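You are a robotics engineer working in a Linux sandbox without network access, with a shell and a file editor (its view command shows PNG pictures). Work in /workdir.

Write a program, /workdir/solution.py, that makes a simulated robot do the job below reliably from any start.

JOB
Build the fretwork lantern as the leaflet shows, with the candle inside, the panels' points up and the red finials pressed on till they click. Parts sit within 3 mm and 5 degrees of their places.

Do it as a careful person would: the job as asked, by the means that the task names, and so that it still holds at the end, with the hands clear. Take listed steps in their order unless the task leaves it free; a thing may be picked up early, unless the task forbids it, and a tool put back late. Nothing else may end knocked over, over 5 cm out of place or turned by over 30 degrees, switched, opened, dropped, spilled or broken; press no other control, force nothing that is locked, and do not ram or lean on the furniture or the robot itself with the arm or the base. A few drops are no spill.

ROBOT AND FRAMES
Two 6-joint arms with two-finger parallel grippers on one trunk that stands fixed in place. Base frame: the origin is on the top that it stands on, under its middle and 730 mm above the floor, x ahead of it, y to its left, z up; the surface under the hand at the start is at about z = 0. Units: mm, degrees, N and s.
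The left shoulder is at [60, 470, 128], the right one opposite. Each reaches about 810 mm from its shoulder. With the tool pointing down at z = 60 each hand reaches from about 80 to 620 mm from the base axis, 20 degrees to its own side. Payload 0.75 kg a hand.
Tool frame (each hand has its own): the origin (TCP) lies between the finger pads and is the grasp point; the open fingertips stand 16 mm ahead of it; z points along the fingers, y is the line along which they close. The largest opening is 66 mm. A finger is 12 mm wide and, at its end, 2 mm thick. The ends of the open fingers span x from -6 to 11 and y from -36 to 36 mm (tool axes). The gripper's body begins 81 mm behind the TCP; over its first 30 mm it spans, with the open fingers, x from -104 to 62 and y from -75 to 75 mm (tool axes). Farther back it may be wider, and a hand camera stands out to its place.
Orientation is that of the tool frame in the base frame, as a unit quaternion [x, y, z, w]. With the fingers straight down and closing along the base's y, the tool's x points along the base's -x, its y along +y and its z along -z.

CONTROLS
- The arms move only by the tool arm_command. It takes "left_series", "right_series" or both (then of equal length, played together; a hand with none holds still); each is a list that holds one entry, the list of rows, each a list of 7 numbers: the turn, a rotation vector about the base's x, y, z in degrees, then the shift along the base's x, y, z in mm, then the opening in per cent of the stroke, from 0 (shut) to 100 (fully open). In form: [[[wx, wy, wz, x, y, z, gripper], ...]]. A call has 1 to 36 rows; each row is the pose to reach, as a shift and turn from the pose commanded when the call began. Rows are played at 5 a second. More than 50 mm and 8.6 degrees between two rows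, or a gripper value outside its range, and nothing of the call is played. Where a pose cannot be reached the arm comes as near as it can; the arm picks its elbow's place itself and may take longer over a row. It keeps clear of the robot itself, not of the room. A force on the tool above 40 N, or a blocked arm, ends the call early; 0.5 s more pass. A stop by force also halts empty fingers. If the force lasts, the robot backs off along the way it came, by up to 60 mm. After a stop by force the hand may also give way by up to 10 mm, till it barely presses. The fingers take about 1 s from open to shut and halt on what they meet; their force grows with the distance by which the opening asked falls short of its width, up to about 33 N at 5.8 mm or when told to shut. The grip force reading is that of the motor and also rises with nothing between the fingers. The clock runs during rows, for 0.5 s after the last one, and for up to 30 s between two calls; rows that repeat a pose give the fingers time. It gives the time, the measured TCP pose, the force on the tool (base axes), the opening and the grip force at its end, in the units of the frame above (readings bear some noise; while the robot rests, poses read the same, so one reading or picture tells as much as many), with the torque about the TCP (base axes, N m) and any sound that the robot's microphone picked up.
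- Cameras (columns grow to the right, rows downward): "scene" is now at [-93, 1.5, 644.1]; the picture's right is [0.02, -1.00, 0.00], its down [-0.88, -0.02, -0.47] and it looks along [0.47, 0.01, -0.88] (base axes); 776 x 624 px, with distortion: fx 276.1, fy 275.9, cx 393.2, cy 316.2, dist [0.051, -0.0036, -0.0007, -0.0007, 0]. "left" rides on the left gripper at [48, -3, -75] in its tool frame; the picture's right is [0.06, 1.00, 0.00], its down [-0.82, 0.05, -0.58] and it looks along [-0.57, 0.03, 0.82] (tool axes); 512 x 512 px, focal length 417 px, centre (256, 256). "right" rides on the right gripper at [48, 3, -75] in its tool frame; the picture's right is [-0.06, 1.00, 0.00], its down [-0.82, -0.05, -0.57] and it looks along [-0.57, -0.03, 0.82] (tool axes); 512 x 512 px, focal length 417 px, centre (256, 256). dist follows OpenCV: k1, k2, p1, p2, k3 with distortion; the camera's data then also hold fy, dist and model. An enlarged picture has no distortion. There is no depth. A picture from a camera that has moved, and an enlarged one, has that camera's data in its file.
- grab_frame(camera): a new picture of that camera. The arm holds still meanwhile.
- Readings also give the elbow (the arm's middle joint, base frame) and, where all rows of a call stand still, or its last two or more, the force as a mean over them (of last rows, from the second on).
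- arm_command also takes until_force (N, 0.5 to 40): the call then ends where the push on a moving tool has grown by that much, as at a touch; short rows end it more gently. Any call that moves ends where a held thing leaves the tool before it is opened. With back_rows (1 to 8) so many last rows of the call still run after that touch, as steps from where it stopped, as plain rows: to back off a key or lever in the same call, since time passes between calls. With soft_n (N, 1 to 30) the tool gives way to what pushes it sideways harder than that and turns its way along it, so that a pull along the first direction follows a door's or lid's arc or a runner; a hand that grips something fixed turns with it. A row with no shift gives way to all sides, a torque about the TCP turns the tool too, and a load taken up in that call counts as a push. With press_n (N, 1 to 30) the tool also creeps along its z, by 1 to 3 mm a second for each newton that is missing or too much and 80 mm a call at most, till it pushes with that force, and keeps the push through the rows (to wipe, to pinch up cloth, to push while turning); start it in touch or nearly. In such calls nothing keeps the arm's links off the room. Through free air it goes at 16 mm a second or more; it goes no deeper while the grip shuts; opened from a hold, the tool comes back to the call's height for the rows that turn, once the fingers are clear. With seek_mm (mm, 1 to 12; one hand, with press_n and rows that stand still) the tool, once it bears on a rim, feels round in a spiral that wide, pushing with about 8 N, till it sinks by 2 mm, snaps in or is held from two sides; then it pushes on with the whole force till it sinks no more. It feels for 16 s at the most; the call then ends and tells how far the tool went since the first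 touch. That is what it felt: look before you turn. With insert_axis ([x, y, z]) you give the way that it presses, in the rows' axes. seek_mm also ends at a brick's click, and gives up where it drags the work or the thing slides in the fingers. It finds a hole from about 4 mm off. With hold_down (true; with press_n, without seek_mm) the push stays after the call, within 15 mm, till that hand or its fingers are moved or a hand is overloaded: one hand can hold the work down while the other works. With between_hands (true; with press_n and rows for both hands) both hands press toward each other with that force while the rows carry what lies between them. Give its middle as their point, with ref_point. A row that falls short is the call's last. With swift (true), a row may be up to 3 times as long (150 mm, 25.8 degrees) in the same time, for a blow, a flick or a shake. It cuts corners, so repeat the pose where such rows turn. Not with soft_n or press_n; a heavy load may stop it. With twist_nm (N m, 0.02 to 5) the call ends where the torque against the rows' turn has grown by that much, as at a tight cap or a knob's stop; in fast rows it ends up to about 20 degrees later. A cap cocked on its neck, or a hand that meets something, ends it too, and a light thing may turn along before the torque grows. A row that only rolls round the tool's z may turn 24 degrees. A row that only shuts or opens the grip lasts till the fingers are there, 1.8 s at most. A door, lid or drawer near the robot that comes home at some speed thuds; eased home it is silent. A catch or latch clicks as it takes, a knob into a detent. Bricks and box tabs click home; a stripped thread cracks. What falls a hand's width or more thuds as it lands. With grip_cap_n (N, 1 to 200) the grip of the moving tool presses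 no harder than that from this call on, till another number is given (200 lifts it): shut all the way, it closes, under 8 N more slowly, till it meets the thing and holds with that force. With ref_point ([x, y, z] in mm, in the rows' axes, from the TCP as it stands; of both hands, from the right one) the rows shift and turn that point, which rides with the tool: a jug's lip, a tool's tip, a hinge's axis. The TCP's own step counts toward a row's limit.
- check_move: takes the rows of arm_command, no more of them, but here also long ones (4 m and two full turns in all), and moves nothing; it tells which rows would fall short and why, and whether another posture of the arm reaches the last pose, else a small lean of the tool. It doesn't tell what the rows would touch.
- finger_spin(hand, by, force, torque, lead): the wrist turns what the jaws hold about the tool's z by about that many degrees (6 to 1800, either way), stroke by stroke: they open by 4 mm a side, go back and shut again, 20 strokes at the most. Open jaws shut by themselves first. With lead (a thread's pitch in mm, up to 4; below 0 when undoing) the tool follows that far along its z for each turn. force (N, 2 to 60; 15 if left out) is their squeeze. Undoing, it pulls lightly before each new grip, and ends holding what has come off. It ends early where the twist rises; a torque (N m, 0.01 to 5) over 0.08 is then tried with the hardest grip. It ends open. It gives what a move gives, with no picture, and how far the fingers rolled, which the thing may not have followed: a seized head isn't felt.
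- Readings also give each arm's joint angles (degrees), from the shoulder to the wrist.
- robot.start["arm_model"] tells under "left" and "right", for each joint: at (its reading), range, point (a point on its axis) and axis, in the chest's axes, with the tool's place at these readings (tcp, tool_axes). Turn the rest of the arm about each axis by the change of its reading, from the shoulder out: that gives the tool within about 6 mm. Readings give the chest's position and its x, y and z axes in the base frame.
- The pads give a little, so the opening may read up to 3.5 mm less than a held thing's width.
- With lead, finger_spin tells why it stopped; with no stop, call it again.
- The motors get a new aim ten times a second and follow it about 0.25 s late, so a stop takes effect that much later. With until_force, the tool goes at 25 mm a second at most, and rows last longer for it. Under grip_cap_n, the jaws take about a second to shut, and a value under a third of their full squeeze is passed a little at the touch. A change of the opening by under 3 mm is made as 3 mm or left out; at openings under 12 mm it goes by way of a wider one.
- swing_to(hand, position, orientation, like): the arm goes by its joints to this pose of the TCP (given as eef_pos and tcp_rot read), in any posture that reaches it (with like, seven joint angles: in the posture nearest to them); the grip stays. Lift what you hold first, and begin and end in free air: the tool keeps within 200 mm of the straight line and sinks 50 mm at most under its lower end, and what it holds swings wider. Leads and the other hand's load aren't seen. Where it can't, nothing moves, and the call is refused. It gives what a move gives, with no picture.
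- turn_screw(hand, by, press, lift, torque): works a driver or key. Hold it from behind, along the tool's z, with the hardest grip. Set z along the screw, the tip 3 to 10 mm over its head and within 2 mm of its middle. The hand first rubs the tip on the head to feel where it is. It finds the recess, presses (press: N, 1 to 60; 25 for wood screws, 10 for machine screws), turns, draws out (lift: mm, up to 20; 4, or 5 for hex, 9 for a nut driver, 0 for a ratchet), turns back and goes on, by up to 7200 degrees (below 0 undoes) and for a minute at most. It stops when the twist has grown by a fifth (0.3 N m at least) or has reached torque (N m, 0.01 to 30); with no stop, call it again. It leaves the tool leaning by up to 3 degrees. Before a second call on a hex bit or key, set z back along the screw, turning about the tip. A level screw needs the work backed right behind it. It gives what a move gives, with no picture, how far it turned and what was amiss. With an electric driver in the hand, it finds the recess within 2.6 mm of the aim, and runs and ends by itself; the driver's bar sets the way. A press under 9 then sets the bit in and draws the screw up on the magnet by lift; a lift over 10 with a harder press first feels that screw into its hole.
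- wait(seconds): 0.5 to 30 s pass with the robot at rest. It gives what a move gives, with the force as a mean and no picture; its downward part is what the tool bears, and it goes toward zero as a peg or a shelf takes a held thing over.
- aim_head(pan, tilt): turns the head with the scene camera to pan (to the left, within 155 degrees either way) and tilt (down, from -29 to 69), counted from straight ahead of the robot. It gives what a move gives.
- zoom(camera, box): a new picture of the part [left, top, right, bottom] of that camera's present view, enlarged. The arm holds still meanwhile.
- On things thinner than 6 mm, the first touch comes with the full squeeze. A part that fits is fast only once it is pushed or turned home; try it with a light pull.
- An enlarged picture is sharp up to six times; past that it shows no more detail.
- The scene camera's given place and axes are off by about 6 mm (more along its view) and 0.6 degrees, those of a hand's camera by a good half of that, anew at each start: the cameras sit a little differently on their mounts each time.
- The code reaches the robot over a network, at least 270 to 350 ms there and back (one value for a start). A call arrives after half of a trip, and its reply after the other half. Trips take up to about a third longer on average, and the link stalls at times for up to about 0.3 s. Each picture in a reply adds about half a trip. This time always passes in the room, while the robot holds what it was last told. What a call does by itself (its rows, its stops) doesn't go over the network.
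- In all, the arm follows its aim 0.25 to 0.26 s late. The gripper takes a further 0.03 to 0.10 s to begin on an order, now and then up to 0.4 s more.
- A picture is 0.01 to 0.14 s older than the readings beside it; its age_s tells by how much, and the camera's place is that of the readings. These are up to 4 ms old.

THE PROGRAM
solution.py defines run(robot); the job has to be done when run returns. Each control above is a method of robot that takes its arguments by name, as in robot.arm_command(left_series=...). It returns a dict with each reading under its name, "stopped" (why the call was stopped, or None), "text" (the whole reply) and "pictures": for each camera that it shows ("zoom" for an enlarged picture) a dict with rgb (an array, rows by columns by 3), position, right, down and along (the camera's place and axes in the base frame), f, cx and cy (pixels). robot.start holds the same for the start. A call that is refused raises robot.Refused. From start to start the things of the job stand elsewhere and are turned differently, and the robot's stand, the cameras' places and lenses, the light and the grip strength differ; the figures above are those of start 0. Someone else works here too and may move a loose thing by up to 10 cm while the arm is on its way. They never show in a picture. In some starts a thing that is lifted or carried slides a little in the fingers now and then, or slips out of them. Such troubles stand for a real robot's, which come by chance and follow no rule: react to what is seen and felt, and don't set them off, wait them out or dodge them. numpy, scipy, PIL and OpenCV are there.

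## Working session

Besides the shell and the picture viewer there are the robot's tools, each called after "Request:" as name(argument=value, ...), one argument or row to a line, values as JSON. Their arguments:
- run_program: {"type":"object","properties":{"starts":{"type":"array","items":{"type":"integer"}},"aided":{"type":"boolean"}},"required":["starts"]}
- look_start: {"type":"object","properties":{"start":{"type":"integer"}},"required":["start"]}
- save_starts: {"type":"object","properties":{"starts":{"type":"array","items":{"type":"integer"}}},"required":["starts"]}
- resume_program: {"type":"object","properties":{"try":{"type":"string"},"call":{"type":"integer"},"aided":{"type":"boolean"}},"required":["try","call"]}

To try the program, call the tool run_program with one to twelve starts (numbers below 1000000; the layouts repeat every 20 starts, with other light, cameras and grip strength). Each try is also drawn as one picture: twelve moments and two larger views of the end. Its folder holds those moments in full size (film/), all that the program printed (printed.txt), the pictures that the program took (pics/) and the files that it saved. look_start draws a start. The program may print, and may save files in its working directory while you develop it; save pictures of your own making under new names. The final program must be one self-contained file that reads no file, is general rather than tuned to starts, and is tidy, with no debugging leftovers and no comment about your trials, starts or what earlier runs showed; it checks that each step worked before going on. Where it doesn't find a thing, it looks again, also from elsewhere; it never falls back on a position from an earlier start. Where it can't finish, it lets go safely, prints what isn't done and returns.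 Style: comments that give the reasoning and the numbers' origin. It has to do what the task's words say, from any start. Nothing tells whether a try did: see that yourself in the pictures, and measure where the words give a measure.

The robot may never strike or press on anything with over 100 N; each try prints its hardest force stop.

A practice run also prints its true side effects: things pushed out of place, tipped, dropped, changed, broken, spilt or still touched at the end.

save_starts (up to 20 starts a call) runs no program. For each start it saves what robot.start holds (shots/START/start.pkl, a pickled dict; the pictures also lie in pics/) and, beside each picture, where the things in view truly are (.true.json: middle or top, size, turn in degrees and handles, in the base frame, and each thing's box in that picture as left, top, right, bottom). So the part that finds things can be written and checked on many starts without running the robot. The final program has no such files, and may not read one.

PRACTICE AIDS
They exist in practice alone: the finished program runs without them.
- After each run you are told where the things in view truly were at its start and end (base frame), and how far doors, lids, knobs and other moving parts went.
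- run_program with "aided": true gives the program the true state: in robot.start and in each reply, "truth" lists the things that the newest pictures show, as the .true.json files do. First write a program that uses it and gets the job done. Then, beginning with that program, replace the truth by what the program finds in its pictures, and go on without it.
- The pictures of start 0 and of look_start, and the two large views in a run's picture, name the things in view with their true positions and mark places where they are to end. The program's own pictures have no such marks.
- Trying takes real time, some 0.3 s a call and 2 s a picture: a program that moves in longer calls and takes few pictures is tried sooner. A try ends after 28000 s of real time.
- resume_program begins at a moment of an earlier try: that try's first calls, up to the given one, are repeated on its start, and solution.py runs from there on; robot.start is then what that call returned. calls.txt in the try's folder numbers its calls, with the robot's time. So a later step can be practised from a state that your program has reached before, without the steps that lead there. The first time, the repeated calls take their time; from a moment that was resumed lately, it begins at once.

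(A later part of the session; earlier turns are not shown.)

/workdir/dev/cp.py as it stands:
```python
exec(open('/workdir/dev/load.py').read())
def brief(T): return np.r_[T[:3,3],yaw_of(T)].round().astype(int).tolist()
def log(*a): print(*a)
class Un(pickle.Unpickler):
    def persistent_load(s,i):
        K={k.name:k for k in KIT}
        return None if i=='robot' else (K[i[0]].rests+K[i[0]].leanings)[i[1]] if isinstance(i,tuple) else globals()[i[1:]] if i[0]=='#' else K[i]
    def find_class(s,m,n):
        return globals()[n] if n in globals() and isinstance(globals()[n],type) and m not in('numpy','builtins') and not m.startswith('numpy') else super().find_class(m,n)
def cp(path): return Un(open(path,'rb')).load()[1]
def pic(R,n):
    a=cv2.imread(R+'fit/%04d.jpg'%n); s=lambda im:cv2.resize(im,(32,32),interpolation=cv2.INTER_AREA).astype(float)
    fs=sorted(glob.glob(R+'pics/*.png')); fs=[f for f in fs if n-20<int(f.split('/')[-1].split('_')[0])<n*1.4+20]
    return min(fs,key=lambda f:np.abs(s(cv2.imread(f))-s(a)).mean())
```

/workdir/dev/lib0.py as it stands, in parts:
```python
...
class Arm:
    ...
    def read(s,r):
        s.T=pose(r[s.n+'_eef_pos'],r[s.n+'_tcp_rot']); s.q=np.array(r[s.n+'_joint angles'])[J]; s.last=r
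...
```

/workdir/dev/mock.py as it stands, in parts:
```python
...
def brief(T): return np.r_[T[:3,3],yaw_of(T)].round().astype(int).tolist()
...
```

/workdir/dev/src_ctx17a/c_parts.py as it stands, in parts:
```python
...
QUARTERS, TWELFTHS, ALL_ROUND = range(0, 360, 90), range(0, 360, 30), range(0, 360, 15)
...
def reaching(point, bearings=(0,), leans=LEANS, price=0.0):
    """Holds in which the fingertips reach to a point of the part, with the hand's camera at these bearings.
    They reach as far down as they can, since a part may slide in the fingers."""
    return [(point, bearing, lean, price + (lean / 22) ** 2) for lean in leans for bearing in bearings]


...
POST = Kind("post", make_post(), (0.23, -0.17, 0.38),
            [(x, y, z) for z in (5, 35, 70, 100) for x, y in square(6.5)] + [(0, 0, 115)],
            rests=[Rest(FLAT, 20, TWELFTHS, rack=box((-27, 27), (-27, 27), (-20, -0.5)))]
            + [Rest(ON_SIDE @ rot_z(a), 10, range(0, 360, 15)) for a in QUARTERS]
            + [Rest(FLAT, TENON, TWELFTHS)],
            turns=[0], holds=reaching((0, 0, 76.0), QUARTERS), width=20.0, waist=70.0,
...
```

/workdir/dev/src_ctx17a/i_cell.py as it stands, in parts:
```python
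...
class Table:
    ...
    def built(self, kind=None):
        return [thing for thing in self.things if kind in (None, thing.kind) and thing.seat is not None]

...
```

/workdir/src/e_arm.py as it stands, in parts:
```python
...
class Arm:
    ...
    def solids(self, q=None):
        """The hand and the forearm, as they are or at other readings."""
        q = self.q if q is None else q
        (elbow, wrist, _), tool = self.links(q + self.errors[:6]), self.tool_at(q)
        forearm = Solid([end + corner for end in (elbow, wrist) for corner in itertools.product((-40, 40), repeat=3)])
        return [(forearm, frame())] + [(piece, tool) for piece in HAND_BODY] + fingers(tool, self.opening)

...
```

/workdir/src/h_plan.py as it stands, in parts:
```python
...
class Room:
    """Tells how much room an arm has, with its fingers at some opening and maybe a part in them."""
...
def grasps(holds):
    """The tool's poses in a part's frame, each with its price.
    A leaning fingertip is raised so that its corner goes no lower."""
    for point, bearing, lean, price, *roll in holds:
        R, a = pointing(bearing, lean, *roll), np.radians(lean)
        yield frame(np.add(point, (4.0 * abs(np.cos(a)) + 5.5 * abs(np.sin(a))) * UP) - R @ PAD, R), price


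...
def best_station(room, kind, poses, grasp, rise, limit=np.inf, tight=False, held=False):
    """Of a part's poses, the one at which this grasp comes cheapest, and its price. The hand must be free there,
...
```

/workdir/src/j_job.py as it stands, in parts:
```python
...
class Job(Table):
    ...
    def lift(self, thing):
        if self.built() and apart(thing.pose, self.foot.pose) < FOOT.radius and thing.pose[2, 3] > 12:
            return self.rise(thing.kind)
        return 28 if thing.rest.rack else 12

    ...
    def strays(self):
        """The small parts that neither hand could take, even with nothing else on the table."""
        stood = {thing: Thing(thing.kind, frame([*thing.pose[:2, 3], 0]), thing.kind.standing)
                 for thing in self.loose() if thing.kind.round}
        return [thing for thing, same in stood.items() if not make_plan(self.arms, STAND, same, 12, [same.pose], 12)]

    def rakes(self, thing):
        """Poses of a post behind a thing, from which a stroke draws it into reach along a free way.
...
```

```bash
cd /workdir; cat src/h_plan.py
```

```text
# ----------------------------------------------------------------------------
# Planning: which arm takes a part and how, and by what way it gets there.
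# ----------------------------------------------------------------------------
class Thing:
    """A part of the kit. Once built in, it moves with the foot: seat is its pose in the foot's frame,
    and place is what that should be. home is where it was last taken from.
    It is done once it has been seen in its place, or has clicked there.
    tried are the arms and grasps with which it has been gone for where it is.
    Unless it is sure, it may rest otherwise than it seems to."""

    def __init__(self, kind, pose, rest, sure=True):
        self.kind, self.pose, self.rest, self.sure = kind, pose, rest, sure
        self.seat = self.place = self.home = None
        self.done, self.tried = False, []

    def solids(self):
        return self.kind.shape.placed(self.pose)

    def tries(self, arm, grasp):
        return sum(other is arm and np.allclose(way, grasp) for other, way in self.tried)

    @property
    def tumbled(self):
        return tilt_of(self.pose) > 10


BACK_OFF = 45.0         # the hand looks at a part from this far back, and leaves it that way
SWEEP = np.array([8.0, 9.0, 7.5, 3.5, 4.5, 2.0])        # mm that the hand sweeps for a degree of each joint, at most
FINGER_POINTS = np.vstack([piece.surface(step) for piece, step in zip(FINGER, (4.0, 8.0))])
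BODY_POINTS = np.vstack([piece.surface(11.0) for piece in HAND_BODY])
# The head's mast, which leans back, and the arms' own bases with their plates.
STAND = [(Solid(np.vstack([ring(46, 0), ring(34, 60), ring(25, 450, (-110, 0))])), frame())] + [
    (Solid(np.vstack([ring(r, z) for r, z in profile])), frame([60, y, 0]))
    for y in (470, -470) for profile in (((118, 0), (118, 14)), ((80, 0), (80, 80), (60, 170)))]


class Room:
    """Tells how much room an arm has, with its fingers at some opening and maybe a part in them."""

    def __init__(self, arm, solids, opening, load=None, hold=None):
        self.arm = arm
        self.planes = [np.c_[s.planes[:, :3] @ T[:3, :3].T, s.planes[:, 3] - s.planes[:, :3] @ T[:3, :3].T @ T[:3, 3]]
                       for s, T in solids]
        corners = [apply(T, s.corners) for s, T in solids]
        self.low, self.high = np.array([c.min(axis=0) for c in corners]), np.array([c.max(axis=0) for c in corners])
        finger = FINGER_POINTS + (0, opening / 2, 0)
        self.points = np.vstack([finger, finger * (1, -1, 1), BODY_POINTS])
        # The fingertips are known best; farther up the hand, up to 6 mm are kept in reserve.
        self.reserve = np.clip((10 - self.points[:, 2]) / 15, 0, 6)
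        if load is not None:
            self.points = np.vstack([self.points, apply(hold, load.cloud)])
            self.reserve = np.r_[self.reserve, np.zeros(len(load.cloud))]
        self.reserve = np.r_[self.reserve, np.full(8, 45.0)]        # the forearm's half thickness

    def at(self, q, enough):
        """The least gap at these readings; any gap over enough counts as enough."""
        elbow, wrist, tool = self.arm.links(q + self.arm.errors[:6])
        points = np.vstack([apply(tool, self.points), np.linspace(wrist, 0.6 * elbow + 0.4 * wrist, 8)])
        points += self.arm.errors[12:]
        gap = min(enough, (points[:, 2] - self.reserve).min())
        low, high = points - (self.reserve + enough)[:, None], points + (self.reserve + enough)[:, None]
        for k in np.flatnonzero(((self.low < high.max(axis=0)) & (self.high > low.min(axis=0))).all(axis=1)):
            near = ((low < self.high[k]) & (high > self.low[k])).all(axis=1)
            if near.any():
                planes = self.planes[k]
                gap = min(gap, ((points[near] @ planes[:, :3].T + planes[:, 3]).max(axis=1) - self.reserve[near]).min())
        return gap

    def along(self, T, way, margin):
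        """The least gap, up to 8 mm, as the tool moves from T by way; below zero where that takes a joint
        within margin of its limit."""
        path = self.arm.readings(np.array([shifted(T, way * t) for t in np.linspace(1, 0, 2 + int(norm(way) / 12))]))
        return min(self.at(q, 8.0) for q in path) if self.arm.allows(path, margin).all() else -99.0

    def way_out(self, q, margin, give, low):
        """Joint angles from q to where the arm has margin to spare: straight up, or else back along the fingers,
        as nearly as the joints allow; to stay low, also aslant to any side. A tight gap may shrink by give."""
        T, least = self.arm.tool_at(q), min(self.at(q, margin), 3.0) - give
        others = ([rot_z(a) @ (0.8, 0, 0.6) for a in TWELFTHS] if low else
                  [-T[:3, 2], unit(UP + unit(self.arm.shoulder - T[:3, 3]))])
        for way in (UP, *others):
            path = [q]
            for far in range(10, 70 if low else 300, 10):
                gap = self.at(path[-1], margin)
                if gap >= margin:
                    return path
                path.append(np.clip(self.arm.readings(shifted(T, far * way)), Arm.LOW - 1, Arm.HIGH + 1))
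                if gap < least or not np.abs(path[-1] - path[-2]).max() < 7:        # too long for a row, or too far
                    break
        return None

    def is_clear(self, a, b, margin):
        steps = int(np.abs(b - a) @ SWEEP / max(margin, 12)) + 2
        order = sorted(np.linspace(0, 1, steps + 1)[1:-1], key=lambda t: abs(t - 0.5) * 7 % 1)
        return all(self.at(a + (b - a) * t, margin) >= 0.9 * margin for t in order)

    def postures(self, a, b, margin, low):
        """Random postures round the way from a to b. In low ones the hand leans as it does at either end, or in a
        narrow pass up to 20 degrees more; and it keeps off the mast, beside which the robot would not let it rise."""
        if low:
            A, B = self.arm.tool_at(a), self.arm.tool_at(b)
            count, most = (3000, 20) if margin < 14 else (700, 0)
            draws = RANDOM.uniform((0, -60, -10, -120, -120, 0), (1, 60, most, 120, 120, 35), (count, 6))
            poses = np.array([frame((A + t * (B - A))[:3, 3] + shift,
                                    rot_y(max(lean, 0)) @ rot_z(yaw) @ (A if t < 0.5 else B)[:3, :3])
                              for t, yaw, lean, *shift in draws])
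            drawn = self.arm.readings(poses[lengths(poses[:, :2, 3]) > 120])
            return drawn[self.arm.allows(drawn, 1.0)]
        drawn = a + (b - a) * RANDOM.uniform(-0.1, 1.1, (120, 1)).clip(0, 1)
        drawn += RANDOM.normal(size=(120, 6)) * (9, 10, 12, 0, 10, 0)
        drawn[:, 1] -= RANDOM.uniform(0, 18, 120)       # the shoulder lifts the hand over things
        return np.clip(drawn, Arm.LOW + 1, Arm.HIGH - 1)

    def vias(self, a, b, margin, low):
        """Postures to pass on the way from a to b: the shortest way through a web of random ones."""
        if self.is_clear(a, b, margin):
            return [a, b]
        nodes = np.array([a, b] + [q for q in self.postures(a, b, margin, low) if self.at(q, margin + 5) >= margin + 5])
        cost = (lengths((nodes[:, None] - nodes[None]) * SWEEP) + 60.0) ** (1.5 if low else 1)     # short legs stay low
        checked = set()
        for _ in range(1000 if low else 250):
            distance, before = dijkstra(cost, indices=1, return_predecessors=True)
            if not np.isfinite(distance[0]):
                break
            way = [0]
            while way[-1] != 1:
                way.append(before[way[-1]])
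            for i, j in zip(way, way[1:]):
                if (i, j) not in checked and not self.is_clear(nodes[i], nodes[j], margin):
                    cost[i, j] = cost[j, i] = np.inf
                    break
                checked.add((i, j))
            else:
                return list(nodes[way])
        return None

    def route(self, q):
        """Rows of joint angles from where the arm is to q: up, across and down, with as much room as can be had.
        A part that stays on the table goes round the tall things, not over them: should it slip, it won't fall far."""
        ways = [(24.0, 1.0, False), (14.0, 1.0, False), (7.0, 1.0, False), (7.0, 6.0, False)]
        if self.arm.load and max(self.arm.tool[2, 3], self.arm.tool_at(q)[2, 3]) < 90:
            ways[:0] = [(24.0, 1.0, True), (14.0, 1.0, True), (10.0, 1.0, True)]
        for margin, give, low in ways:
            up, down = self.way_out(self.arm.q, margin, give, low), self.way_out(q, margin, 1.0, low)
            vias = self.vias(up[-1], down[-1], margin, low) if up and down else None
            if vias:
                self.used = (margin, low, len(up), len(down), len(vias))  # dev
                if low and (len(vias) > 2 or margin < 24): log('   low way', *self.used)  # dev
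                across = [row for a, b in zip(vias, vias[1:]) for row in self.arm.between(a, b, pace=1.4 * margin + 2)]
                return up[1:] + across + down[-2::-1]
        raise Trouble(f"the {self.arm.name} arm has no free way there")


def strain(arm, poses, rise, margin=2.0):
    """A price on tool poses near the joints' limits, where the arm is stretched or clumsy, at the pose itself
    and rise above it. Poses with the palm within 190 mm of the arm's own base are often refused."""
    prices = []
    for T in (poses, shifted(poses, rise * UP)):
        q = arm.readings(T)
        waist, _, elbow, roll, bend, spin = np.moveaxis(q, -1, 0)
        palm = lengths(T[..., :3, 3] - 80 * T[..., :3, 2] - (arm.shoulder - 28 * UP))
        # Each term is how far a comfortable value is passed, over what costs one.
        over = [(waist - 68) / 5.5, (48 - elbow) / 13, (abs(roll) - 80) / 24.5, (30 - bend) / 12, (bend - 112) / 11,
                (abs(spin) - 140) / 17.5, (195 - palm) / 12]
        price = (np.maximum(over, 0) ** 2).sum(axis=0)
        possible = arm.allows(q, margin) & ((T[..., 2, 2] < -0.45) | (T[..., 2, 3] > 65))     # else the table is met
        prices.append(np.where(possible, price + (roll / 150) ** 2 + (spin / 250) ** 2, np.inf))
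    return np.maximum(*prices)


def grasps(holds):
    """The tool's poses in a part's frame, each with its price.
    A leaning fingertip is raised so that its corner goes no lower."""
    for point, bearing, lean, price, *roll in holds:
        R, a = pointing(bearing, lean, *roll), np.radians(lean)
        yield frame(np.add(point, (4.0 * abs(np.cos(a)) + 5.5 * abs(np.sin(a))) * UP) - R @ PAD, R), price


def fingertip(lean):
    """The pose of a tool with shut fingers whose lowest point is at the origin, and that point in the tool frame."""
    R, point = pointing(0, lean), TIP + (5.5 * np.sign(lean), 0, 0)
    return frame(-R @ point, R), point


def steep_holds(kind):
    """Further holds, from the side and from below, for a part that has tumbled: all in which the fingers miss it."""
    finger = FINGER_POINTS + (0, kind.width / 2 + 1.5, 0)
    both = np.vstack([finger, finger * (1, -1, 1)])
    holds = [((0, 0, kind.waist - 5.5), bearing, lean, 0.0) for bearing in sorted({hold[1] for hold in kind.holds})
             for lean in range(-165, 181, 15) if kind.waist and not -60 < lean < 60]
    if kind is FINIAL:          # about as long as it is thick, it can also be pinched from end to end
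        holds.append(((0, 0, FINIAL_HEIGHT / 2 - 4.0), 0, 0, 2.0, 90))
    return [hold for hold, (grasp, _) in zip(holds, grasps(holds))
            if all(solid.distance(apply(inv(T) @ grasp, both)).min() > 0 for solid, T in kind.shape.solids)]


def turned(kind, poses):
    """For each pose, all those in which the part looks the same."""
    return np.array(poses)[:, None] @ np.array([frame(R=rot_z(a)) for a in kind.turns])


def handling(arms, kind, poses, rise, margin=2.0):
    """The price of having a part at each of these poses, for every arm and grasp, whatever stands round it.
    The prices at both ends of a move add up to the move's."""
    poses = turned(kind, poses)
    return np.array([strain(arm, poses @ grasp, rise, margin).min(axis=1) + price / 2
                     for arm in arms for grasp, price in grasps(kind.holds)]).T


def best_station(room, kind, poses, grasp, rise, limit=np.inf, tight=False, held=False):
    """Of a part's poses, the one at which this grasp comes cheapest, and its price. The hand must be free there,
    and to move along its fingers and straight up by rise; coming near to what is under its tips costs nothing.
    A plan keeps some margin; a tight one uses that up. A hand that comes with the part held may also leave aslant."""
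    poses = turned(kind, poses).reshape(-1, 4, 4)
    least, margin = (-3.0, 0.0) if tight else (0.3, 2.0)
    prices, best = strain(room.arm, poses @ grasp, rise, margin), (limit, None)
    for k in np.argsort(prices):
        if prices[k] >= best[0]:
            break
        gap = room.at(room.arm.readings(poses[k] @ grasp), 8.0)
        if gap > least:
            T = shifted(poses[k] @ grasp, 5 * UP)
            back = room.arm.way_back(T, BACK_OFF) if held else None
            gap = min(room.along(T, BACK_OFF * (-T[:3, 2] if back is None else back), margin / 2),
                      room.along(T, (rise - 5) * UP, margin / 2))
        if gap > least and prices[k] + (8.0 - gap) / 3 < best[0]:
            best = (prices[k] + (8.0 - gap) / 3, poses[k])
    return best


class Plan:
    """Which arm takes a thing, which turn of it is counted from, the tool's pose in that frame, and where it goes."""

    def __init__(self, thing, arm, turn, grasp, goal, cost):
        self.thing, self.arm, self.turn, self.grasp, self.goal, self.cost = thing, arm, turn, grasp, goal, cost


def make_plan(arms, solids, thing, lift, goals, rise, holds=None, tight=False):
    """The cheapest way to take a thing, lift it, and lower it from rise to one of goals; None if there is none."""
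    kind, best = thing.kind, Plan(thing, None, None, None, None, 99.0)
    rooms = [Room(arm, solids, kind.opening) for arm in arms]
    # A camera's error may put a thing a few millimetres into the table.
    start = shifted(thing.pose, max(-apply(thing.pose, kind.cloud)[:, 2].min(), 0) * UP)
    for (grasp, price), room in itertools.product(grasps(holds or kind.holds), rooms):
        price += 2.0 * thing.tries(room.arm, grasp)
        here, source = best_station(room, kind, [start], grasp, lift, best.cost - price, tight)
        if source is not None:
            there, goal = best_station(room, kind, goals, grasp, rise, best.cost - price - here)
            if goal is None and tight:      # a last resort, as the part won't sit in the fingers just as planned
                price += 6.0
                there, goal = best_station(room, kind, goals, grasp, rise, best.cost - price - here, tight, held=True)
            if goal is not None:
                best = Plan(thing, room.arm, inv(start) @ source, grasp, goal, price + here + there)
    return best if best.arm else None
```

```bash
cd /workdir; cat > /tmp/r1.py <<'EOF'
__name__='x'
exec(open('/tmp/fly2.py').read())
job=cp('/workdir/runs/069_start4035/cp_install6.pkl')
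for t in job.things: print(t.kind.name, brief(t.pose), t.done)
print('strays',[ (t.kind.name, brief(t.pose)) for t in job.strays()])
th=job.strays()[0]
goals=job.rakes(th)
print(len(goals))
for g in goals[::8]: print(brief(g), np.round(g[:3,2],2))
holds=reaching((0, 0, 88.0), QUARTERS)
print(holds)
for arm in job.arms:
  room=Room(arm,job.solids(),POST.opening)
  for h,(grasp,price) in zip(holds,grasps(holds)):
    there,goal=best_station(room,POST,goals,grasp,30)
    heres=[]
    for p in job.built(POST):
        room2=Room(arm,job.solids(but=[p]),POST.opening)
        heres.append(round(float(best_station(room2,POST,[p.pose],grasp,job.lift(p))[0]),1))
    print(arm.name,h,round(float(there),1),heres)
EOF
python3 /tmp/r1.py
```

```text
foot [260, 58, 0, -101] False
post [314, 95, 21, -10] True
post [207, 21, 22, 169] True
post [297, 5, 21, -101] True
post [224, 112, 21, 79] True
panel [302, 221, 4, 1] False
panel [302, 321, 4, 1] False
panel [302, 271, 4, 1] False
panel [303, 171, 4, 1] False
roof [347, -153, 12, 89] False
cowl [200, -318, 0, 0] False
cup [260, 58, 17, -101] True
candle [260, 57, 20, -101] True
finial [23, -277, 0, 0] False
finial [-66, -101, 0, 0] False
finial [432, 342, -3, -15] False
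finial [144, -104, 0, 0] False
strays [('finial', [-66, -101, 0, 0])]
24
[-97, -101, 21, 0] [0.57 0.   0.82]
[-96, -109, 21, 15] [0.55 0.15 0.82]
[-96, -93, 21, -15] [ 0.55 -0.15  0.82]
[((0, 0, 88.0), 0, 0, 0.0), ((0, 0, 88.0), 90, 0, 0.0), ((0, 0, 88.0), 180, 0, 0.0), ((0, 0, 88.0), 270, 0, 0.0), ((0, 0, 88.0), 0, 10, 0.20661157024793386), ((0, 0, 88.0), 90, 10, 0.20661157024793386), ((0, 0, 88.0), 180, 10, 0.20661157024793386), ((0, 0, 88.0), 270, 10, 0.20661157024793386), ((0, 0, 88.0), 0, -10, 0.20661157024793386), ((0, 0, 88.0), 90, -10, 0.20661157024793386), ((0, 0, 88.0), 180, -10, 0.20661157024793386), ((0, 0, 88.0), 270, -10, 0.20661157024793386), ((0, 0, 88.0), 0, 20, 0.8264462809917354), ((0, 0, 88.0), 90, 20, 0.8264462809917354), ((0, 0, 88.0), 180, 20, 0.8264462809917354), ((0, 0, 88.0), 270, 20, 0.8264462809917354), ((0, 0, 88.0), 0, -20, 0.8264462809917354), ((0, 0, 88.0), 90, -20, 0.8264462809917354), ((0, 0, 88.0), 180, -20, 0.8264462809917354), ((0, 0, 88.0), 270, -20, 0.8264462809917354), ((0, 0, 88.0), 0, 30, 1.8595041322314048), ((0, 0, 88.0), 90, 30, 1.8595041322314048), ((0, 0, 88.0), 180, 30, 1.8595041322314048), ((0, 0, 88.0), 270, 30, 1.8595041322314048), ((0, 0, 88.0), 0, -30, 1.8595041322314048), ((0, 0, 88.0), 90, -30, 1.8595041322314048), ((0, 0, 88.0), 180, -30, 1.8595041322314048), ((0, 0, 88.0), 270, -30, 1.8595041322314048), ((0, 0, 88.0), 0, 38, 2.9834710743801653), ((0, 0, 88.0), 90, 38, 2.9834710743801653), ((0, 0, 88.0), 180, 38, 2.9834710743801653), ((0, 0, 88.0), 270, 38, 2.9834710743801653), ((0, 0, 88.0), 0, -38, 2.9834710743801653), ((0, 0, 88.0), 90, -38, 2.9834710743801653), ((0, 0, 88.0), 180, -38, 2.9834710743801653), ((0, 0, 88.0), 270, -38, 2.9834710743801653), ((0, 0, 88.0), 0, 45, 4.183884297520661), ((0, 0, 88.0), 90,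 45, 4.183884297520661), ((0, 0, 88.0), 180, 45, 4.183884297520661), ((0, 0, 88.0), 270, 45, 4.183884297520661), ((0, 0, 88.0), 0, -45, 4.183884297520661), ((0, 0, 88.0), 90, -45, 4.183884297520661), ((0, 0, 88.0), 180, -45, 4.183884297520661), ((0, 0, 88.0), 270, -45, 4.183884297520661), ((0, 0, 88.0), 0, 51, 5.373966942148761), ((0, 0, 88.0), 90, 51, 5.373966942148761), ((0, 0, 88.0), 180, 51, 5.373966942148761), ((0, 0, 88.0), 270, 51, 5.373966942148761), ((0, 0, 88.0), 0, 56, 6.479338842975206), ((0, 0, 88.0), 90, 56, 6.479338842975206), ((0, 0, 88.0), 180, 56, 6.479338842975206), ((0, 0, 88.0), 270, 56, 6.479338842975206)]
left ((0, 0, 88.0), 0, 0, 0.0) inf [0.0, 0.8, 0.0, 0.5]
left ((0, 0, 88.0), 90, 0, 0.0) inf [0.3, 0.6, 0.0, 0.2]
left ((0, 0, 88.0), 180, 0, 0.0) inf [0.3, 0.5, 0.4, 0.0]
left ((0, 0, 88.0), 270, 0, 0.0) inf [0.0, 1.4, 0.3, 0.1]
left ((0, 0, 88.0), 0, 10, 0.20661157024793386) inf [0.0, 0.2, 0.0, 0.8]
left ((0, 0, 88.0), 90, 10, 0.20661157024793386) inf [0.3, 0.1, 0.1, 0.3]
left ((0, 0, 88.0), 180, 10, 0.20661157024793386) inf [0.3, inf, inf, 0.0]
left ((0, 0, 88.0), 270, 10, 0.20661157024793386) inf [0.0, inf, 0.5, 0.1]
left ((0, 0, 88.0), 0, -10, 0.20661157024793386) inf [0.0, inf, inf, 0.3]
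left ((0, 0, 88.0), 90, -10, 0.20661157024793386) inf [0.3, inf, inf, 0.4]
left ((0, 0, 88.0), 180, -10, 0.20661157024793386) inf [0.3, 0.1, 0.3, 0.0]
left ((0, 0, 88.0), 270, -10, 0.20661157024793386) inf [0.0, 0.7, 0.2, 0.0]
left ((0, 0, 88.0), 0, 20, 0.8264462809917354) inf [0.1, 0.3, 0.0, 1.1]
left ((0, 0, 88.0), 90, 20, 0.8264462809917354) inf [0.4, 0.0, 0.1, 0.3]
left ((0, 0, 88.0), 180, 20, 0.8264462809917354) inf [0.3, inf, inf, 0.1]
left ((0, 0, 88.0), 270, 20, 0.8264462809917354) inf [0.1, inf, inf, inf]
left ((0, 0, 88.0), 0, -20, 0.8264462809917354) inf [0.0, inf, inf, 0.3]
left ((0, 0, 88.0), 90, -20, 0.8264462809917354) inf [0.3, inf, inf, inf]
left ((0, 0, 88.0), 180, -20, 0.8264462809917354) inf [0.2, 0.1, 0.3, 0.3]
left ((0, 0, 88.0), 270, -20, 0.8264462809917354) inf [0.0, 0.4, 0.3, 0.0]
left ((0, 0, 88.0), 0, 30, 1.8595041322314048) inf [0.1, 0.3, 0.1, 1.7]
left ((0, 0, 88.0), 90, 30, 1.8595041322314048) inf [0.4, 0.1, inf, 0.3]
left ((0, 0, 88.0), 180, 30, 1.8595041322314048) inf [0.3, inf, inf, 0.1]
left ((0, 0, 88.0), 270, 30, 1.8595041322314048) inf [0.1, inf, inf, inf]
left ((0, 0, 88.0), 0, -30, 1.8595041322314048) inf [1.2, inf, inf, 0.3]
left ((0, 0, 88.0), 90, -30, 1.8595041322314048) inf [0.3, inf, inf, inf]
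left ((0, 0, 88.0), 180, -30, 1.8595041322314048) inf [0.2, 0.1, 0.3, 0.8]
left ((0, 0, 88.0), 270, -30, 1.8595041322314048) inf [inf, 0.3, inf, 0.1]
left ((0, 0, 88.0), 0, 38, 2.9834710743801653) inf [inf, 1.0, inf, inf]
left ((0, 0, 88.0), 90, 38, 2.9834710743801653) inf [inf, 1.0, inf, inf]
left ((0, 0, 88.0), 180, 38, 2.9834710743801653) inf [inf, inf, inf, 0.2]
left ((0, 0, 88.0), 270, 38, 2.9834710743801653) inf [0.2, inf, inf, inf]
left ((0, 0, 88.0), 0, -38, 2.9834710743801653) inf [inf, inf, inf, 0.3]
left ((0, 0, 88.0), 90, -38, 2.9834710743801653) inf [0.3, inf, inf, inf]
left ((0, 0, 88.0), 180, -38, 2.9834710743801653) inf [inf, inf, 0.3, inf]
left ((0, 0, 88.0), 270, -38, 2.9834710743801653) inf [inf, 0.3, inf, 0.1]
left ((0, 0, 88.0), 0, 45, 4.183884297520661) inf [inf, inf, inf, inf]
left ((0, 0, 88.0), 90, 45, 4.183884297520661) inf [inf, inf, inf, inf]
left ((0, 0, 88.0), 180, 45, 4.183884297520661) inf [inf, inf, inf, 0.3]
left ((0, 0, 88.0), 270, 45, 4.183884297520661) inf [0.3, inf, inf, inf]
left ((0, 0, 88.0), 0, -45, 4.183884297520661) inf [inf, inf, inf, inf]
left ((0, 0, 88.0), 90, -45, 4.183884297520661) inf [inf, inf, inf, inf]
left ((0, 0, 88.0), 180, -45, 4.183884297520661) inf [inf, inf, inf, inf]
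left ((0, 0, 88.0), 270, -45, 4.183884297520661) inf [inf, inf, inf, 0.1]
left ((0, 0, 88.0), 0, 51, 5.373966942148761) inf [inf, inf, inf, inf]
left ((0, 0, 88.0), 90, 51, 5.373966942148761) inf [inf, inf, inf, inf]
left ((0, 0, 88.0), 180, 51, 5.373966942148761) inf [inf, inf, inf, 0.4]
left ((0, 0, 88.0), 270, 51, 5.373966942148761) inf [0.4, inf, inf, inf]
left ((0, 0, 88.0), 0, 56, 6.479338842975206) inf [inf, inf, inf, inf]
left ((0, 0, 88.0), 90, 56, 6.479338842975206) inf [inf, inf, inf, inf]
left ((0, 0, 88.0), 180, 56, 6.479338842975206) inf [inf, inf, inf, 0.5]
left ((0, 0, 88.0), 270, 56, 6.479338842975206) inf [0.4, inf, inf, inf]
right ((0, 0, 88.0), 0, 0, 0.0) inf [inf, inf, 2.3, inf]
right ((0, 0, 88.0), 90, 0, 0.0) inf [inf, inf, 0.1, inf]
right ((0, 0, 88.0), 180, 0, 0.0) inf [inf, inf, 0.0, inf]
right ((0, 0, 88.0), 270, 0, 0.0) inf [inf, inf, 0.2, inf]
right ((0, 0, 88.0), 0, 10, 0.20661157024793386) inf [inf, 0.3, inf, inf]
right ((0, 0, 88.0), 90, 10, 0.20661157024793386) inf [inf, inf, 0.1, inf]
right ((0, 0, 88.0), 180, 10, 0.20661157024793386) inf [inf, inf, 0.0, inf]
right ((0, 0, 88.0), 270, 10, 0.20661157024793386) inf [inf, inf, 0.4, inf]
right ((0, 0, 88.0), 0, -10, 0.20661157024793386) inf [inf, inf, 2.0, inf]
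right ((0, 0, 88.0), 90, -10, 0.20661157024793386) inf [inf, inf, 0.4, inf]
right ((0, 0, 88.0), 180, -10, 0.20661157024793386) inf [inf, 0.1, inf, inf]
right ((0, 0, 88.0), 270, -10, 0.20661157024793386) inf [inf, inf, 0.2, inf]
right ((0, 0, 88.0), 0, 20, 0.8264462809917354) inf [inf, 0.2, inf, inf]
right ((0, 0, 88.0), 90, 20, 0.8264462809917354) inf [1.1, inf, 0.4, inf]
right ((0, 0, 88.0), 180, 20, 0.8264462809917354) inf [inf, inf, 0.0, inf]
right ((0, 0, 88.0), 270, 20, 0.8264462809917354) inf [inf, 0.7, inf, inf]
right ((0, 0, 88.0), 0, -20, 0.8264462809917354) inf [inf, inf, 1.6, inf]
right ((0, 0, 88.0), 90, -20, 0.8264462809917354) inf [inf, inf, inf, inf]
right ((0, 0, 88.0), 180, -20, 0.8264462809917354) inf [inf, 0.1, inf, inf]
right ((0, 0, 88.0), 270, -20, 0.8264462809917354) inf [2.6, inf, 0.6, inf]
right ((0, 0, 88.0), 0, 30, 1.8595041322314048) 1.0 [inf, 0.2, inf, inf]
right ((0, 0, 88.0), 90, 30, 1.8595041322314048) 1.0 [0.0, inf, inf, inf]
right ((0, 0, 88.0), 180, 30, 1.8595041322314048) 1.0 [inf, inf, 0.0, inf]
right ((0, 0, 88.0), 270, 30, 1.8595041322314048) 1.0 [inf, 0.5, inf, inf]
right ((0, 0, 88.0), 0, -30, 1.8595041322314048) inf [inf, inf, 1.0, inf]
right ((0, 0, 88.0), 90, -30, 1.8595041322314048) inf [inf, inf, inf, inf]
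right ((0, 0, 88.0), 180, -30, 1.8595041322314048) inf [inf, 0.1, inf, inf]
right ((0, 0, 88.0), 270, -30, 1.8595041322314048) inf [1.6, inf, inf, inf]
right ((0, 0, 88.0), 0, 38, 2.9834710743801653) 1.2 [inf, 1.0, inf, inf]
right ((0, 0, 88.0), 90, 38, 2.9834710743801653) 1.2 [inf, inf, inf, inf]
right ((0, 0, 88.0), 180, 38, 2.9834710743801653) 1.2 [inf, inf, 0.0, inf]
right ((0, 0, 88.0), 270, 38, 2.9834710743801653) 1.2 [inf, 0.5, inf, inf]
right ((0, 0, 88.0), 0, -38, 2.9834710743801653) inf [inf, inf, 0.4, inf]
right ((0, 0, 88.0), 90, -38, 2.9834710743801653) inf [inf, 3.1, inf, inf]
right ((0, 0, 88.0), 180, -38, 2.9834710743801653) inf [inf, 0.1, inf, inf]
right ((0, 0, 88.0), 270, -38, 2.9834710743801653) inf [1.0, inf, inf, inf]
right ((0, 0, 88.0), 0, 45, 4.183884297520661) 1.2 [inf, inf, inf, inf]
right ((0, 0, 88.0), 90, 45, 4.183884297520661) 1.2 [inf, inf, inf, inf]
right ((0, 0, 88.0), 180, 45, 4.183884297520661) 1.2 [inf, inf, 0.3, inf]
right ((0, 0, 88.0), 270, 45, 4.183884297520661) 1.2 [inf, 1.5, inf, inf]
right ((0, 0, 88.0), 0, -45, 4.183884297520661) inf [inf, inf, 0.6, inf]
right ((0, 0, 88.0), 90, -45, 4.183884297520661) inf [inf, 2.7, inf, inf]
right ((0, 0, 88.0), 180, -45, 4.183884297520661) inf [inf, 0.2, inf, 3.3]
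right ((0, 0, 88.0), 270, -45, 4.183884297520661) inf [0.5, inf, inf, inf]
right ((0, 0, 88.0), 0, 51, 5.373966942148761) 1.4 [inf, inf, inf, inf]
right ((0, 0, 88.0), 90, 51, 5.373966942148761) 1.4 [inf, inf, inf, inf]
right ((0, 0, 88.0), 180, 51, 5.373966942148761) 1.4 [inf, inf, 0.9, inf]
right ((0, 0, 88.0), 270, 51, 5.373966942148761) 1.4 [inf, inf, inf, inf]
right ((0, 0, 88.0), 0, 56, 6.479338842975206) 1.9 [inf, inf, inf, inf]
right ((0, 0, 88.0), 90, 56, 6.479338842975206) 1.9 [inf, inf, inf, inf]
right ((0, 0, 88.0), 180, 56, 6.479338842975206) 1.9 [inf, inf, 1.3, inf]
right ((0, 0, 88.0), 270, 56, 6.479338842975206) 1.9 [inf, inf, inf, inf]
```

```bash
cd /workdir; cat src/c_parts.py | sed -n 1,210p
```

```text
# ----------------------------------------------------------------------------
# The kit's parts, measured in close-up pictures. Each part's origin is the middle of the
# face that it stands on; a post's is the middle of its shoulder, above the tenon.
# ----------------------------------------------------------------------------
PITCH = 46.0            # from the lantern's axis to a post's, along each side
FOOT_TOP = 22.0
RECESS_RADIUS, RECESS_DEPTH = 23.45, 4.8
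TENON, POST_BODY, PIN = 16.0, 105.0, 21.0
PANEL_HALF, PANEL_HEIGHT = 40.5, 104.0
ROOF_THICK, ROOF_HOLE = 10.0, 26.9
FINIAL_HEIGHT = 24.0
CORNERS = square(PITCH)


def make_foot():
    s = Shape()
    s.outline(square(63.55), FOOT_TOP - 0.45, step=6, weight=0.5)
    s.outline(square(63.7), 0.45, step=8, weight=0.3)
    for corner in CORNERS:
        s.outline(square(6.05, corner)[::-1], FOOT_TOP, step=2, kind=Shape.RIM)
    s.circle(RECESS_RADIUS, FOOT_TOP, step=4, weight=0.7)
    s.add_solid(box((-63.5, 63.5), (-63.5, 63.5), (0.5, FOOT_TOP - 0.5)))
    return s


def make_post():
    """The grooves, 5 mm wide and deep, are in the faces towards -x and -y."""
    s = Shape()
    h, w, floor = 9.88, 2.5, -5.0       # the rounded corners show 0.1 mm inside the 20 mm square
    section = [(h, h), (-h, h), (-h, w), (floor, w), (floor, -w), (-h, -w), (-h, -h),
               (-w, -h), (-w, floor), (w, floor), (w, -h), (h, -h)]
    for z in (0.2, POST_BODY - 0.2):
        s.outline(section, z, step=1.5)
    for x, y in section:
        if max(abs(x), abs(y)) == h:
            s.line((x, y, 0), (x, y, POST_BODY), step=5)
    s.outline(square(6), -TENON, step=2)
    for x, y in square(6):
        s.line((x, y, -TENON), (x, y, 0))
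    s.lathe([(3.5, POST_BODY - 1), (3.5, POST_BODY + PIN - 2), (2.0, POST_BODY + PIN)], creases=[2], step=1.5)
    for x, y in (((floor, h), (floor, h)), ((-h, h), (w, h)), ((w, h), (-h, h)), ((-h, -w), (-h, -w))):
        s.add_solid(box(x, y, (0.2, POST_BODY - 0.2)))
    s.add_solid(box((-6, 6), (-6, 6), (-TENON, 0.2)))
    return s


def make_panel():
    s = Shape()
    rim = [(PANEL_HALF * i, 2 * j) for i, j in square(1)]
    for z in (0, PANEL_HEIGHT):
        for a, b in zip(rim, rim[1:] + rim[:1]):        # seen from above, only the short edges tell where it ends
            s.line((*a, z), (*b, z), step=3 if a[1] == b[1] else 0.5)
    for x, y in rim:
        s.line((x, y, 0), (x, y, PANEL_HEIGHT), step=4)
    s.add_solid(box((-PANEL_HALF, PANEL_HALF), (-2, 2), (0, PANEL_HEIGHT)))
    return s


def make_roof():
    s = Shape()
    s.outline(square(61.9), ROOF_THICK - 0.45, step=6, weight=0.5)
    s.outline(square(61.9), 0.45, step=8, weight=0.3)
    for corner in CORNERS:
        s.circle(4.0, ROOF_THICK, corner, step=1.5, kind=Shape.RIM)
    s.circle(ROOF_HOLE, ROOF_THICK, step=4)
    s.add_solid(box((-61.85, 61.85), (-61.85, 61.85), (0.5, ROOF_THICK - 0.5)))
    return s


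def make_cup():
    s = Shape()
    s.lathe([(22.0, 0), (22.85, 1), (22.85, 14)], creases=[0, 2])
    s.circle(20.8, 14, step=2)
    return s


def make_candle():
    s = Shape()
    s.lathe([(17.4, 0), (18.85, 2), (18.85, 34.2), (16.5, 38)], creases=[0, 3])
    return s


def make_finial():
    """Its glossy underside mirrors what it stands on."""
    s = Shape()
    s.lathe([(8.7, 0), (8.7, 3), (10.5, 4.7), (11, 6.8), (11, 16.3), (9.6, 20.8), (5.3, FINIAL_HEIGHT)],
            creases=[0], step=1.0, faint=(4.7, 6.8))
    return s


def make_cowl():
    s = Shape()
    s.lathe([(24.7, 0), (25.8, 2), (25.8, 7)], creases=[0], step=3)
    s.lathe([(30.95, 7), (30.95, 9), (24.3, 15.7), (16.9, 19.3), (7.5, 22)], creases=[1], step=3)
    s.lathe([(7.5, 20), (7.5, 36), (4, 39)], creases=[1, 2], step=1.5)
    return s


class Rest:
    """A way for a part to stand or lie: its pose, the yaws worth trying, how far off its height and its tilt may be,
    and the piece of rack round it, if any."""

    def __init__(self, R, z, yaws, height=0.8, tilt=1.0, rack=None):
        self.pose, self.yaws, self.rack = frame([0, 0, z], R), list(yaws), rack
        turn = 0.5 * (self.yaws[1] - self.yaws[0]) if len(self.yaws) > 1 else 0.1
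        self.sigma = [4.0, 4.0, height, tilt, tilt, turn]


class Kind:
    """What is known of one sort of part.

    tone is its colour against the table's: the logarithms of red to green, of blue to green, and of red.
    core are points spread through its body. rests begin with the one that the kit is laid out in.
    turns are the turns about its axis that leave it the same.
    holds are the ways to take it, and it is width wide between the fingers; waist is the height at which
    it can be pinched from any side.
    seats are its places in the foot's frame. Its tips come to them first, entry before it is home,
    and the fingers let go of it proud above them.
    """

    def __init__(self, name, shape, tone, core, rests, turns, holds, width, seats, entry,
                 tips=((0, 0, 0),), proud=0.0, waist=None):
        self.name, self.shape, self.tone, self.core = name, shape, np.float32(tone), np.array(core)
        self.rests, self.turns, self.holds, self.width, self.waist = rests, list(turns), holds, width, waist
        self.seats, self.entry, self.tips, self.proud = seats, entry, np.array(tips, float), proud
        self.count, self.round = len(seats), len(self.turns) > 4
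        self.opening = width + 14.0         # the fingers pass 7 mm from it on either side
        self.cloud = np.vstack([solid.surface(7.0) for solid, _ in shape.solids])
        self.radius = lengths(self.cloud[:, :2]).max()
        self.standing = next((rest for rest in rests if np.allclose(rest.pose, frame())), None)
        # A part that has fallen may also lean on something.
        if self.round:
            self.leanings = [Rest(T[:3, :3], T[2, 3] + 2, range(0, 360, 45), 4.0, 12.0)
                             for T in map(self.tipped, range(30, 180, 30))]
        else:
            self.leanings = [Rest(rest.pose[:3, :3], rest.pose[2, 3] + 8, rest.yaws, 8.0, 8.0)
                             for rest in rests if not rest.rack]

    def tipped(self, tilt):
        """The part's pose on the table, tipped over by so many degrees."""
        return frame(-(self.cloud @ rot_y(tilt)[2]).min() * UP, rot_y(tilt))

    def rights_itself(self, tilt):
        """Whether the part falls back on its base when it is let go of at this tilt, with 3 mm to spare."""
        points, middle = self.cloud @ rot_y(tilt).T, rot_y(tilt) @ self.core.mean(axis=0)
        return tilt == 0 or points[points[:, 2].argmin(), 0] > middle[0] + 3


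FLAT, ON_SIDE, ON_HEAD = np.eye(3), rot_y(90), rot_y(180)
QUARTERS, TWELFTHS, ALL_ROUND = range(0, 360, 90), range(0, 360, 30), range(0, 360, 15)
LEANS = (0, 10, -10, 20, -20, 30, -30, 38, -38, 45, -45, 51, 56)    # beyond these the hand meets the table
EAVES = FOOT_TOP + POST_BODY
PLATE = np.vstack([ring(34, 0, n=8), [(*c, 0) for c in square(55) + [(56, 0), (0, 56), (-56, 0), (0, -56)]]])


def four(*place):
    return [frame(R=rot_z(a)) @ frame(place) for a in QUARTERS]


def reaching(point, bearings=(0,), leans=LEANS, price=0.0):
    """Holds in which the fingertips reach to a point of the part, with the hand's camera at these bearings.
    They reach as far down as they can, since a part may slide in the fingers."""
    return [(point, bearing, lean, price + (lean / 22) ** 2) for lean in leans for bearing in bearings]


# The foot and the roof are wider than the fingers open, so they are pinched between their edge and their hole.
FOOT = Kind("foot", make_foot(), (0.46, -0.28, 0.3), PLATE + 20 * UP,
            rests=[Rest(FLAT, 0, range(0, 90, 10), height=2.5)], turns=QUARTERS,
            holds=reaching((0, (64 + RECESS_RADIUS) / 2, FOOT_TOP - 4.0), (0, 180), LEANS[:9] + (15, -15, 25, -25)),
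            width=64 - RECESS_RADIUS, seats=[frame()], entry=0.0)
CUP = Kind("cup", make_cup(), (0.42, -0.76, 0.1), np.vstack([ring(17, 7, n=8), ring(7, 4, n=4)]),
           rests=[Rest(FLAT, 0, [0]), Rest(ON_SIDE, 23, TWELFTHS), Rest(ON_HEAD, 14, [0])], turns=ALL_ROUND,
           holds=reaching((0, 0, 6.0)), width=46.0, waist=7.0,
           seats=[frame([0, 0, FOOT_TOP - RECESS_DEPTH])], entry=RECESS_DEPTH, proud=1.5)
CANDLE = Kind("candle", make_candle(), (0.58, -0.6, 0.6), np.vstack([ring(13, z, n=6) for z in (6, 32)]),
              rests=[Rest(FLAT, 0, [0]), Rest(ON_SIDE, 19, TWELFTHS)],
              turns=ALL_ROUND, holds=reaching((0, 0, 17.0)), width=38.0, waist=19.0,
              seats=[frame([0, 0, FOOT_TOP - RECESS_DEPTH + 3])], entry=11.0)
POST = Kind("post", make_post(), (0.23, -0.17, 0.38),
            [(x, y, z) for z in (5, 35, 70, 100) for x, y in square(6.5)] + [(0, 0, 115)],
            rests=[Rest(FLAT, 20, TWELFTHS, rack=box((-27, 27), (-27, 27), (-20, -0.5)))]
            + [Rest(ON_SIDE @ rot_z(a), 10, range(0, 360, 15)) for a in QUARTERS]
            + [Rest(FLAT, TENON, TWELFTHS)],
            turns=[0], holds=reaching((0, 0, 76.0), QUARTERS), width=20.0, waist=70.0,
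            seats=four(PITCH, PITCH, FOOT_TOP), entry=TENON, tips=[(0, 0, -TENON)])
# A panel stands in its rack with the point of its fretwork up. Its holds are those that fit between two posts.
PANEL = Kind("panel", make_panel(), (0.4, -0.29, -0.4), [(x, 0, z) for x in (-35, 0, 35) for z in (25, 50, 75, 99)],
             rests=[Rest(FLAT, 4, range(0, 180, 12), 1.5, 2.0, rack=box((-51, 51), (-28, 28), (-4, 16))),
                    Rest(rot_x(90), 2, range(0, 360, 12))], turns=(0, 180),
             holds=reaching((-15, 0, 72.0), leans=(0, -10, -20)) + reaching((-15, 0, 60.0), leans=[-10], price=0.1)
             + reaching((-15, 0, 82.0), leans=(-20, -30, -38), price=0.5)
             + reaching((-4, 0, 72.0), leans=[10], price=0.5),
             width=4.0, seats=four(0, PITCH, FOOT_TOP), entry=POST_BODY, tips=[(-PANEL_HALF, 0, 0), (PANEL_HALF, 0, 0)])
ROOF = Kind("roof", make_roof(), (0.46, -0.28, 0.3), PLATE + 8 * UP,
            rests=[Rest(FLAT, 12, range(0, 90, 10), 3.0, 2.0, rack=box((-50, 50), (-50, 50), (-12, -7))),
                   Rest(FLAT, 0, range(0, 90, 10), 4.0, 4.0)], turns=QUARTERS,
            holds=[hold for z, price in ((-3.0, 0), (1.5, 2))
                   for hold in reaching((0, (62 + ROOF_HOLE) / 2, z), (0, 180), LEANS[:7], price)],
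            width=62 - ROOF_HOLE, seats=[frame([0, 0, EAVES])], entry=PIN, tips=[(*c, 0) for c in CORNERS])
FINIAL = Kind("finial", make_finial(), (1.2, 0.17, 0.35), np.vstack([ring(6, z, n=4) for z in (6, 17)]),
              rests=[Rest(FLAT, 0, [0]), Rest(ON_SIDE, 11, TWELFTHS), Rest(ON_HEAD, 24, [0])], turns=ALL_ROUND,
              holds=reaching((0, 0, 2.5)), width=22.0, waist=11.0,
              seats=four(PITCH, PITCH, EAVES + ROOF_THICK), entry=PIN - ROOF_THICK, proud=1.8)
COWL = Kind("cowl", make_cowl(), (0.35, -0.62, 0.1), np.vstack([ring(24, 10, n=8), ring(13, 17, n=4), [(0, 0, 30)]]),
            rests=[Rest(FLAT, 0, [0]), Rest(rot_y(131), 29.5, TWELFTHS, 1.5, 3.0)],      # upset, on knob and rim
            turns=ALL_ROUND, holds=reaching((0, 0, 22.0)), width=15.0, waist=32.0,
            seats=[frame([0, 0, EAVES + ROOF_THICK - 7])], entry=7.0)
KIT = (FOOT, CUP, CANDLE, POST, PANEL, ROOF, FINIAL, COWL)      # in the leaflet's order
```

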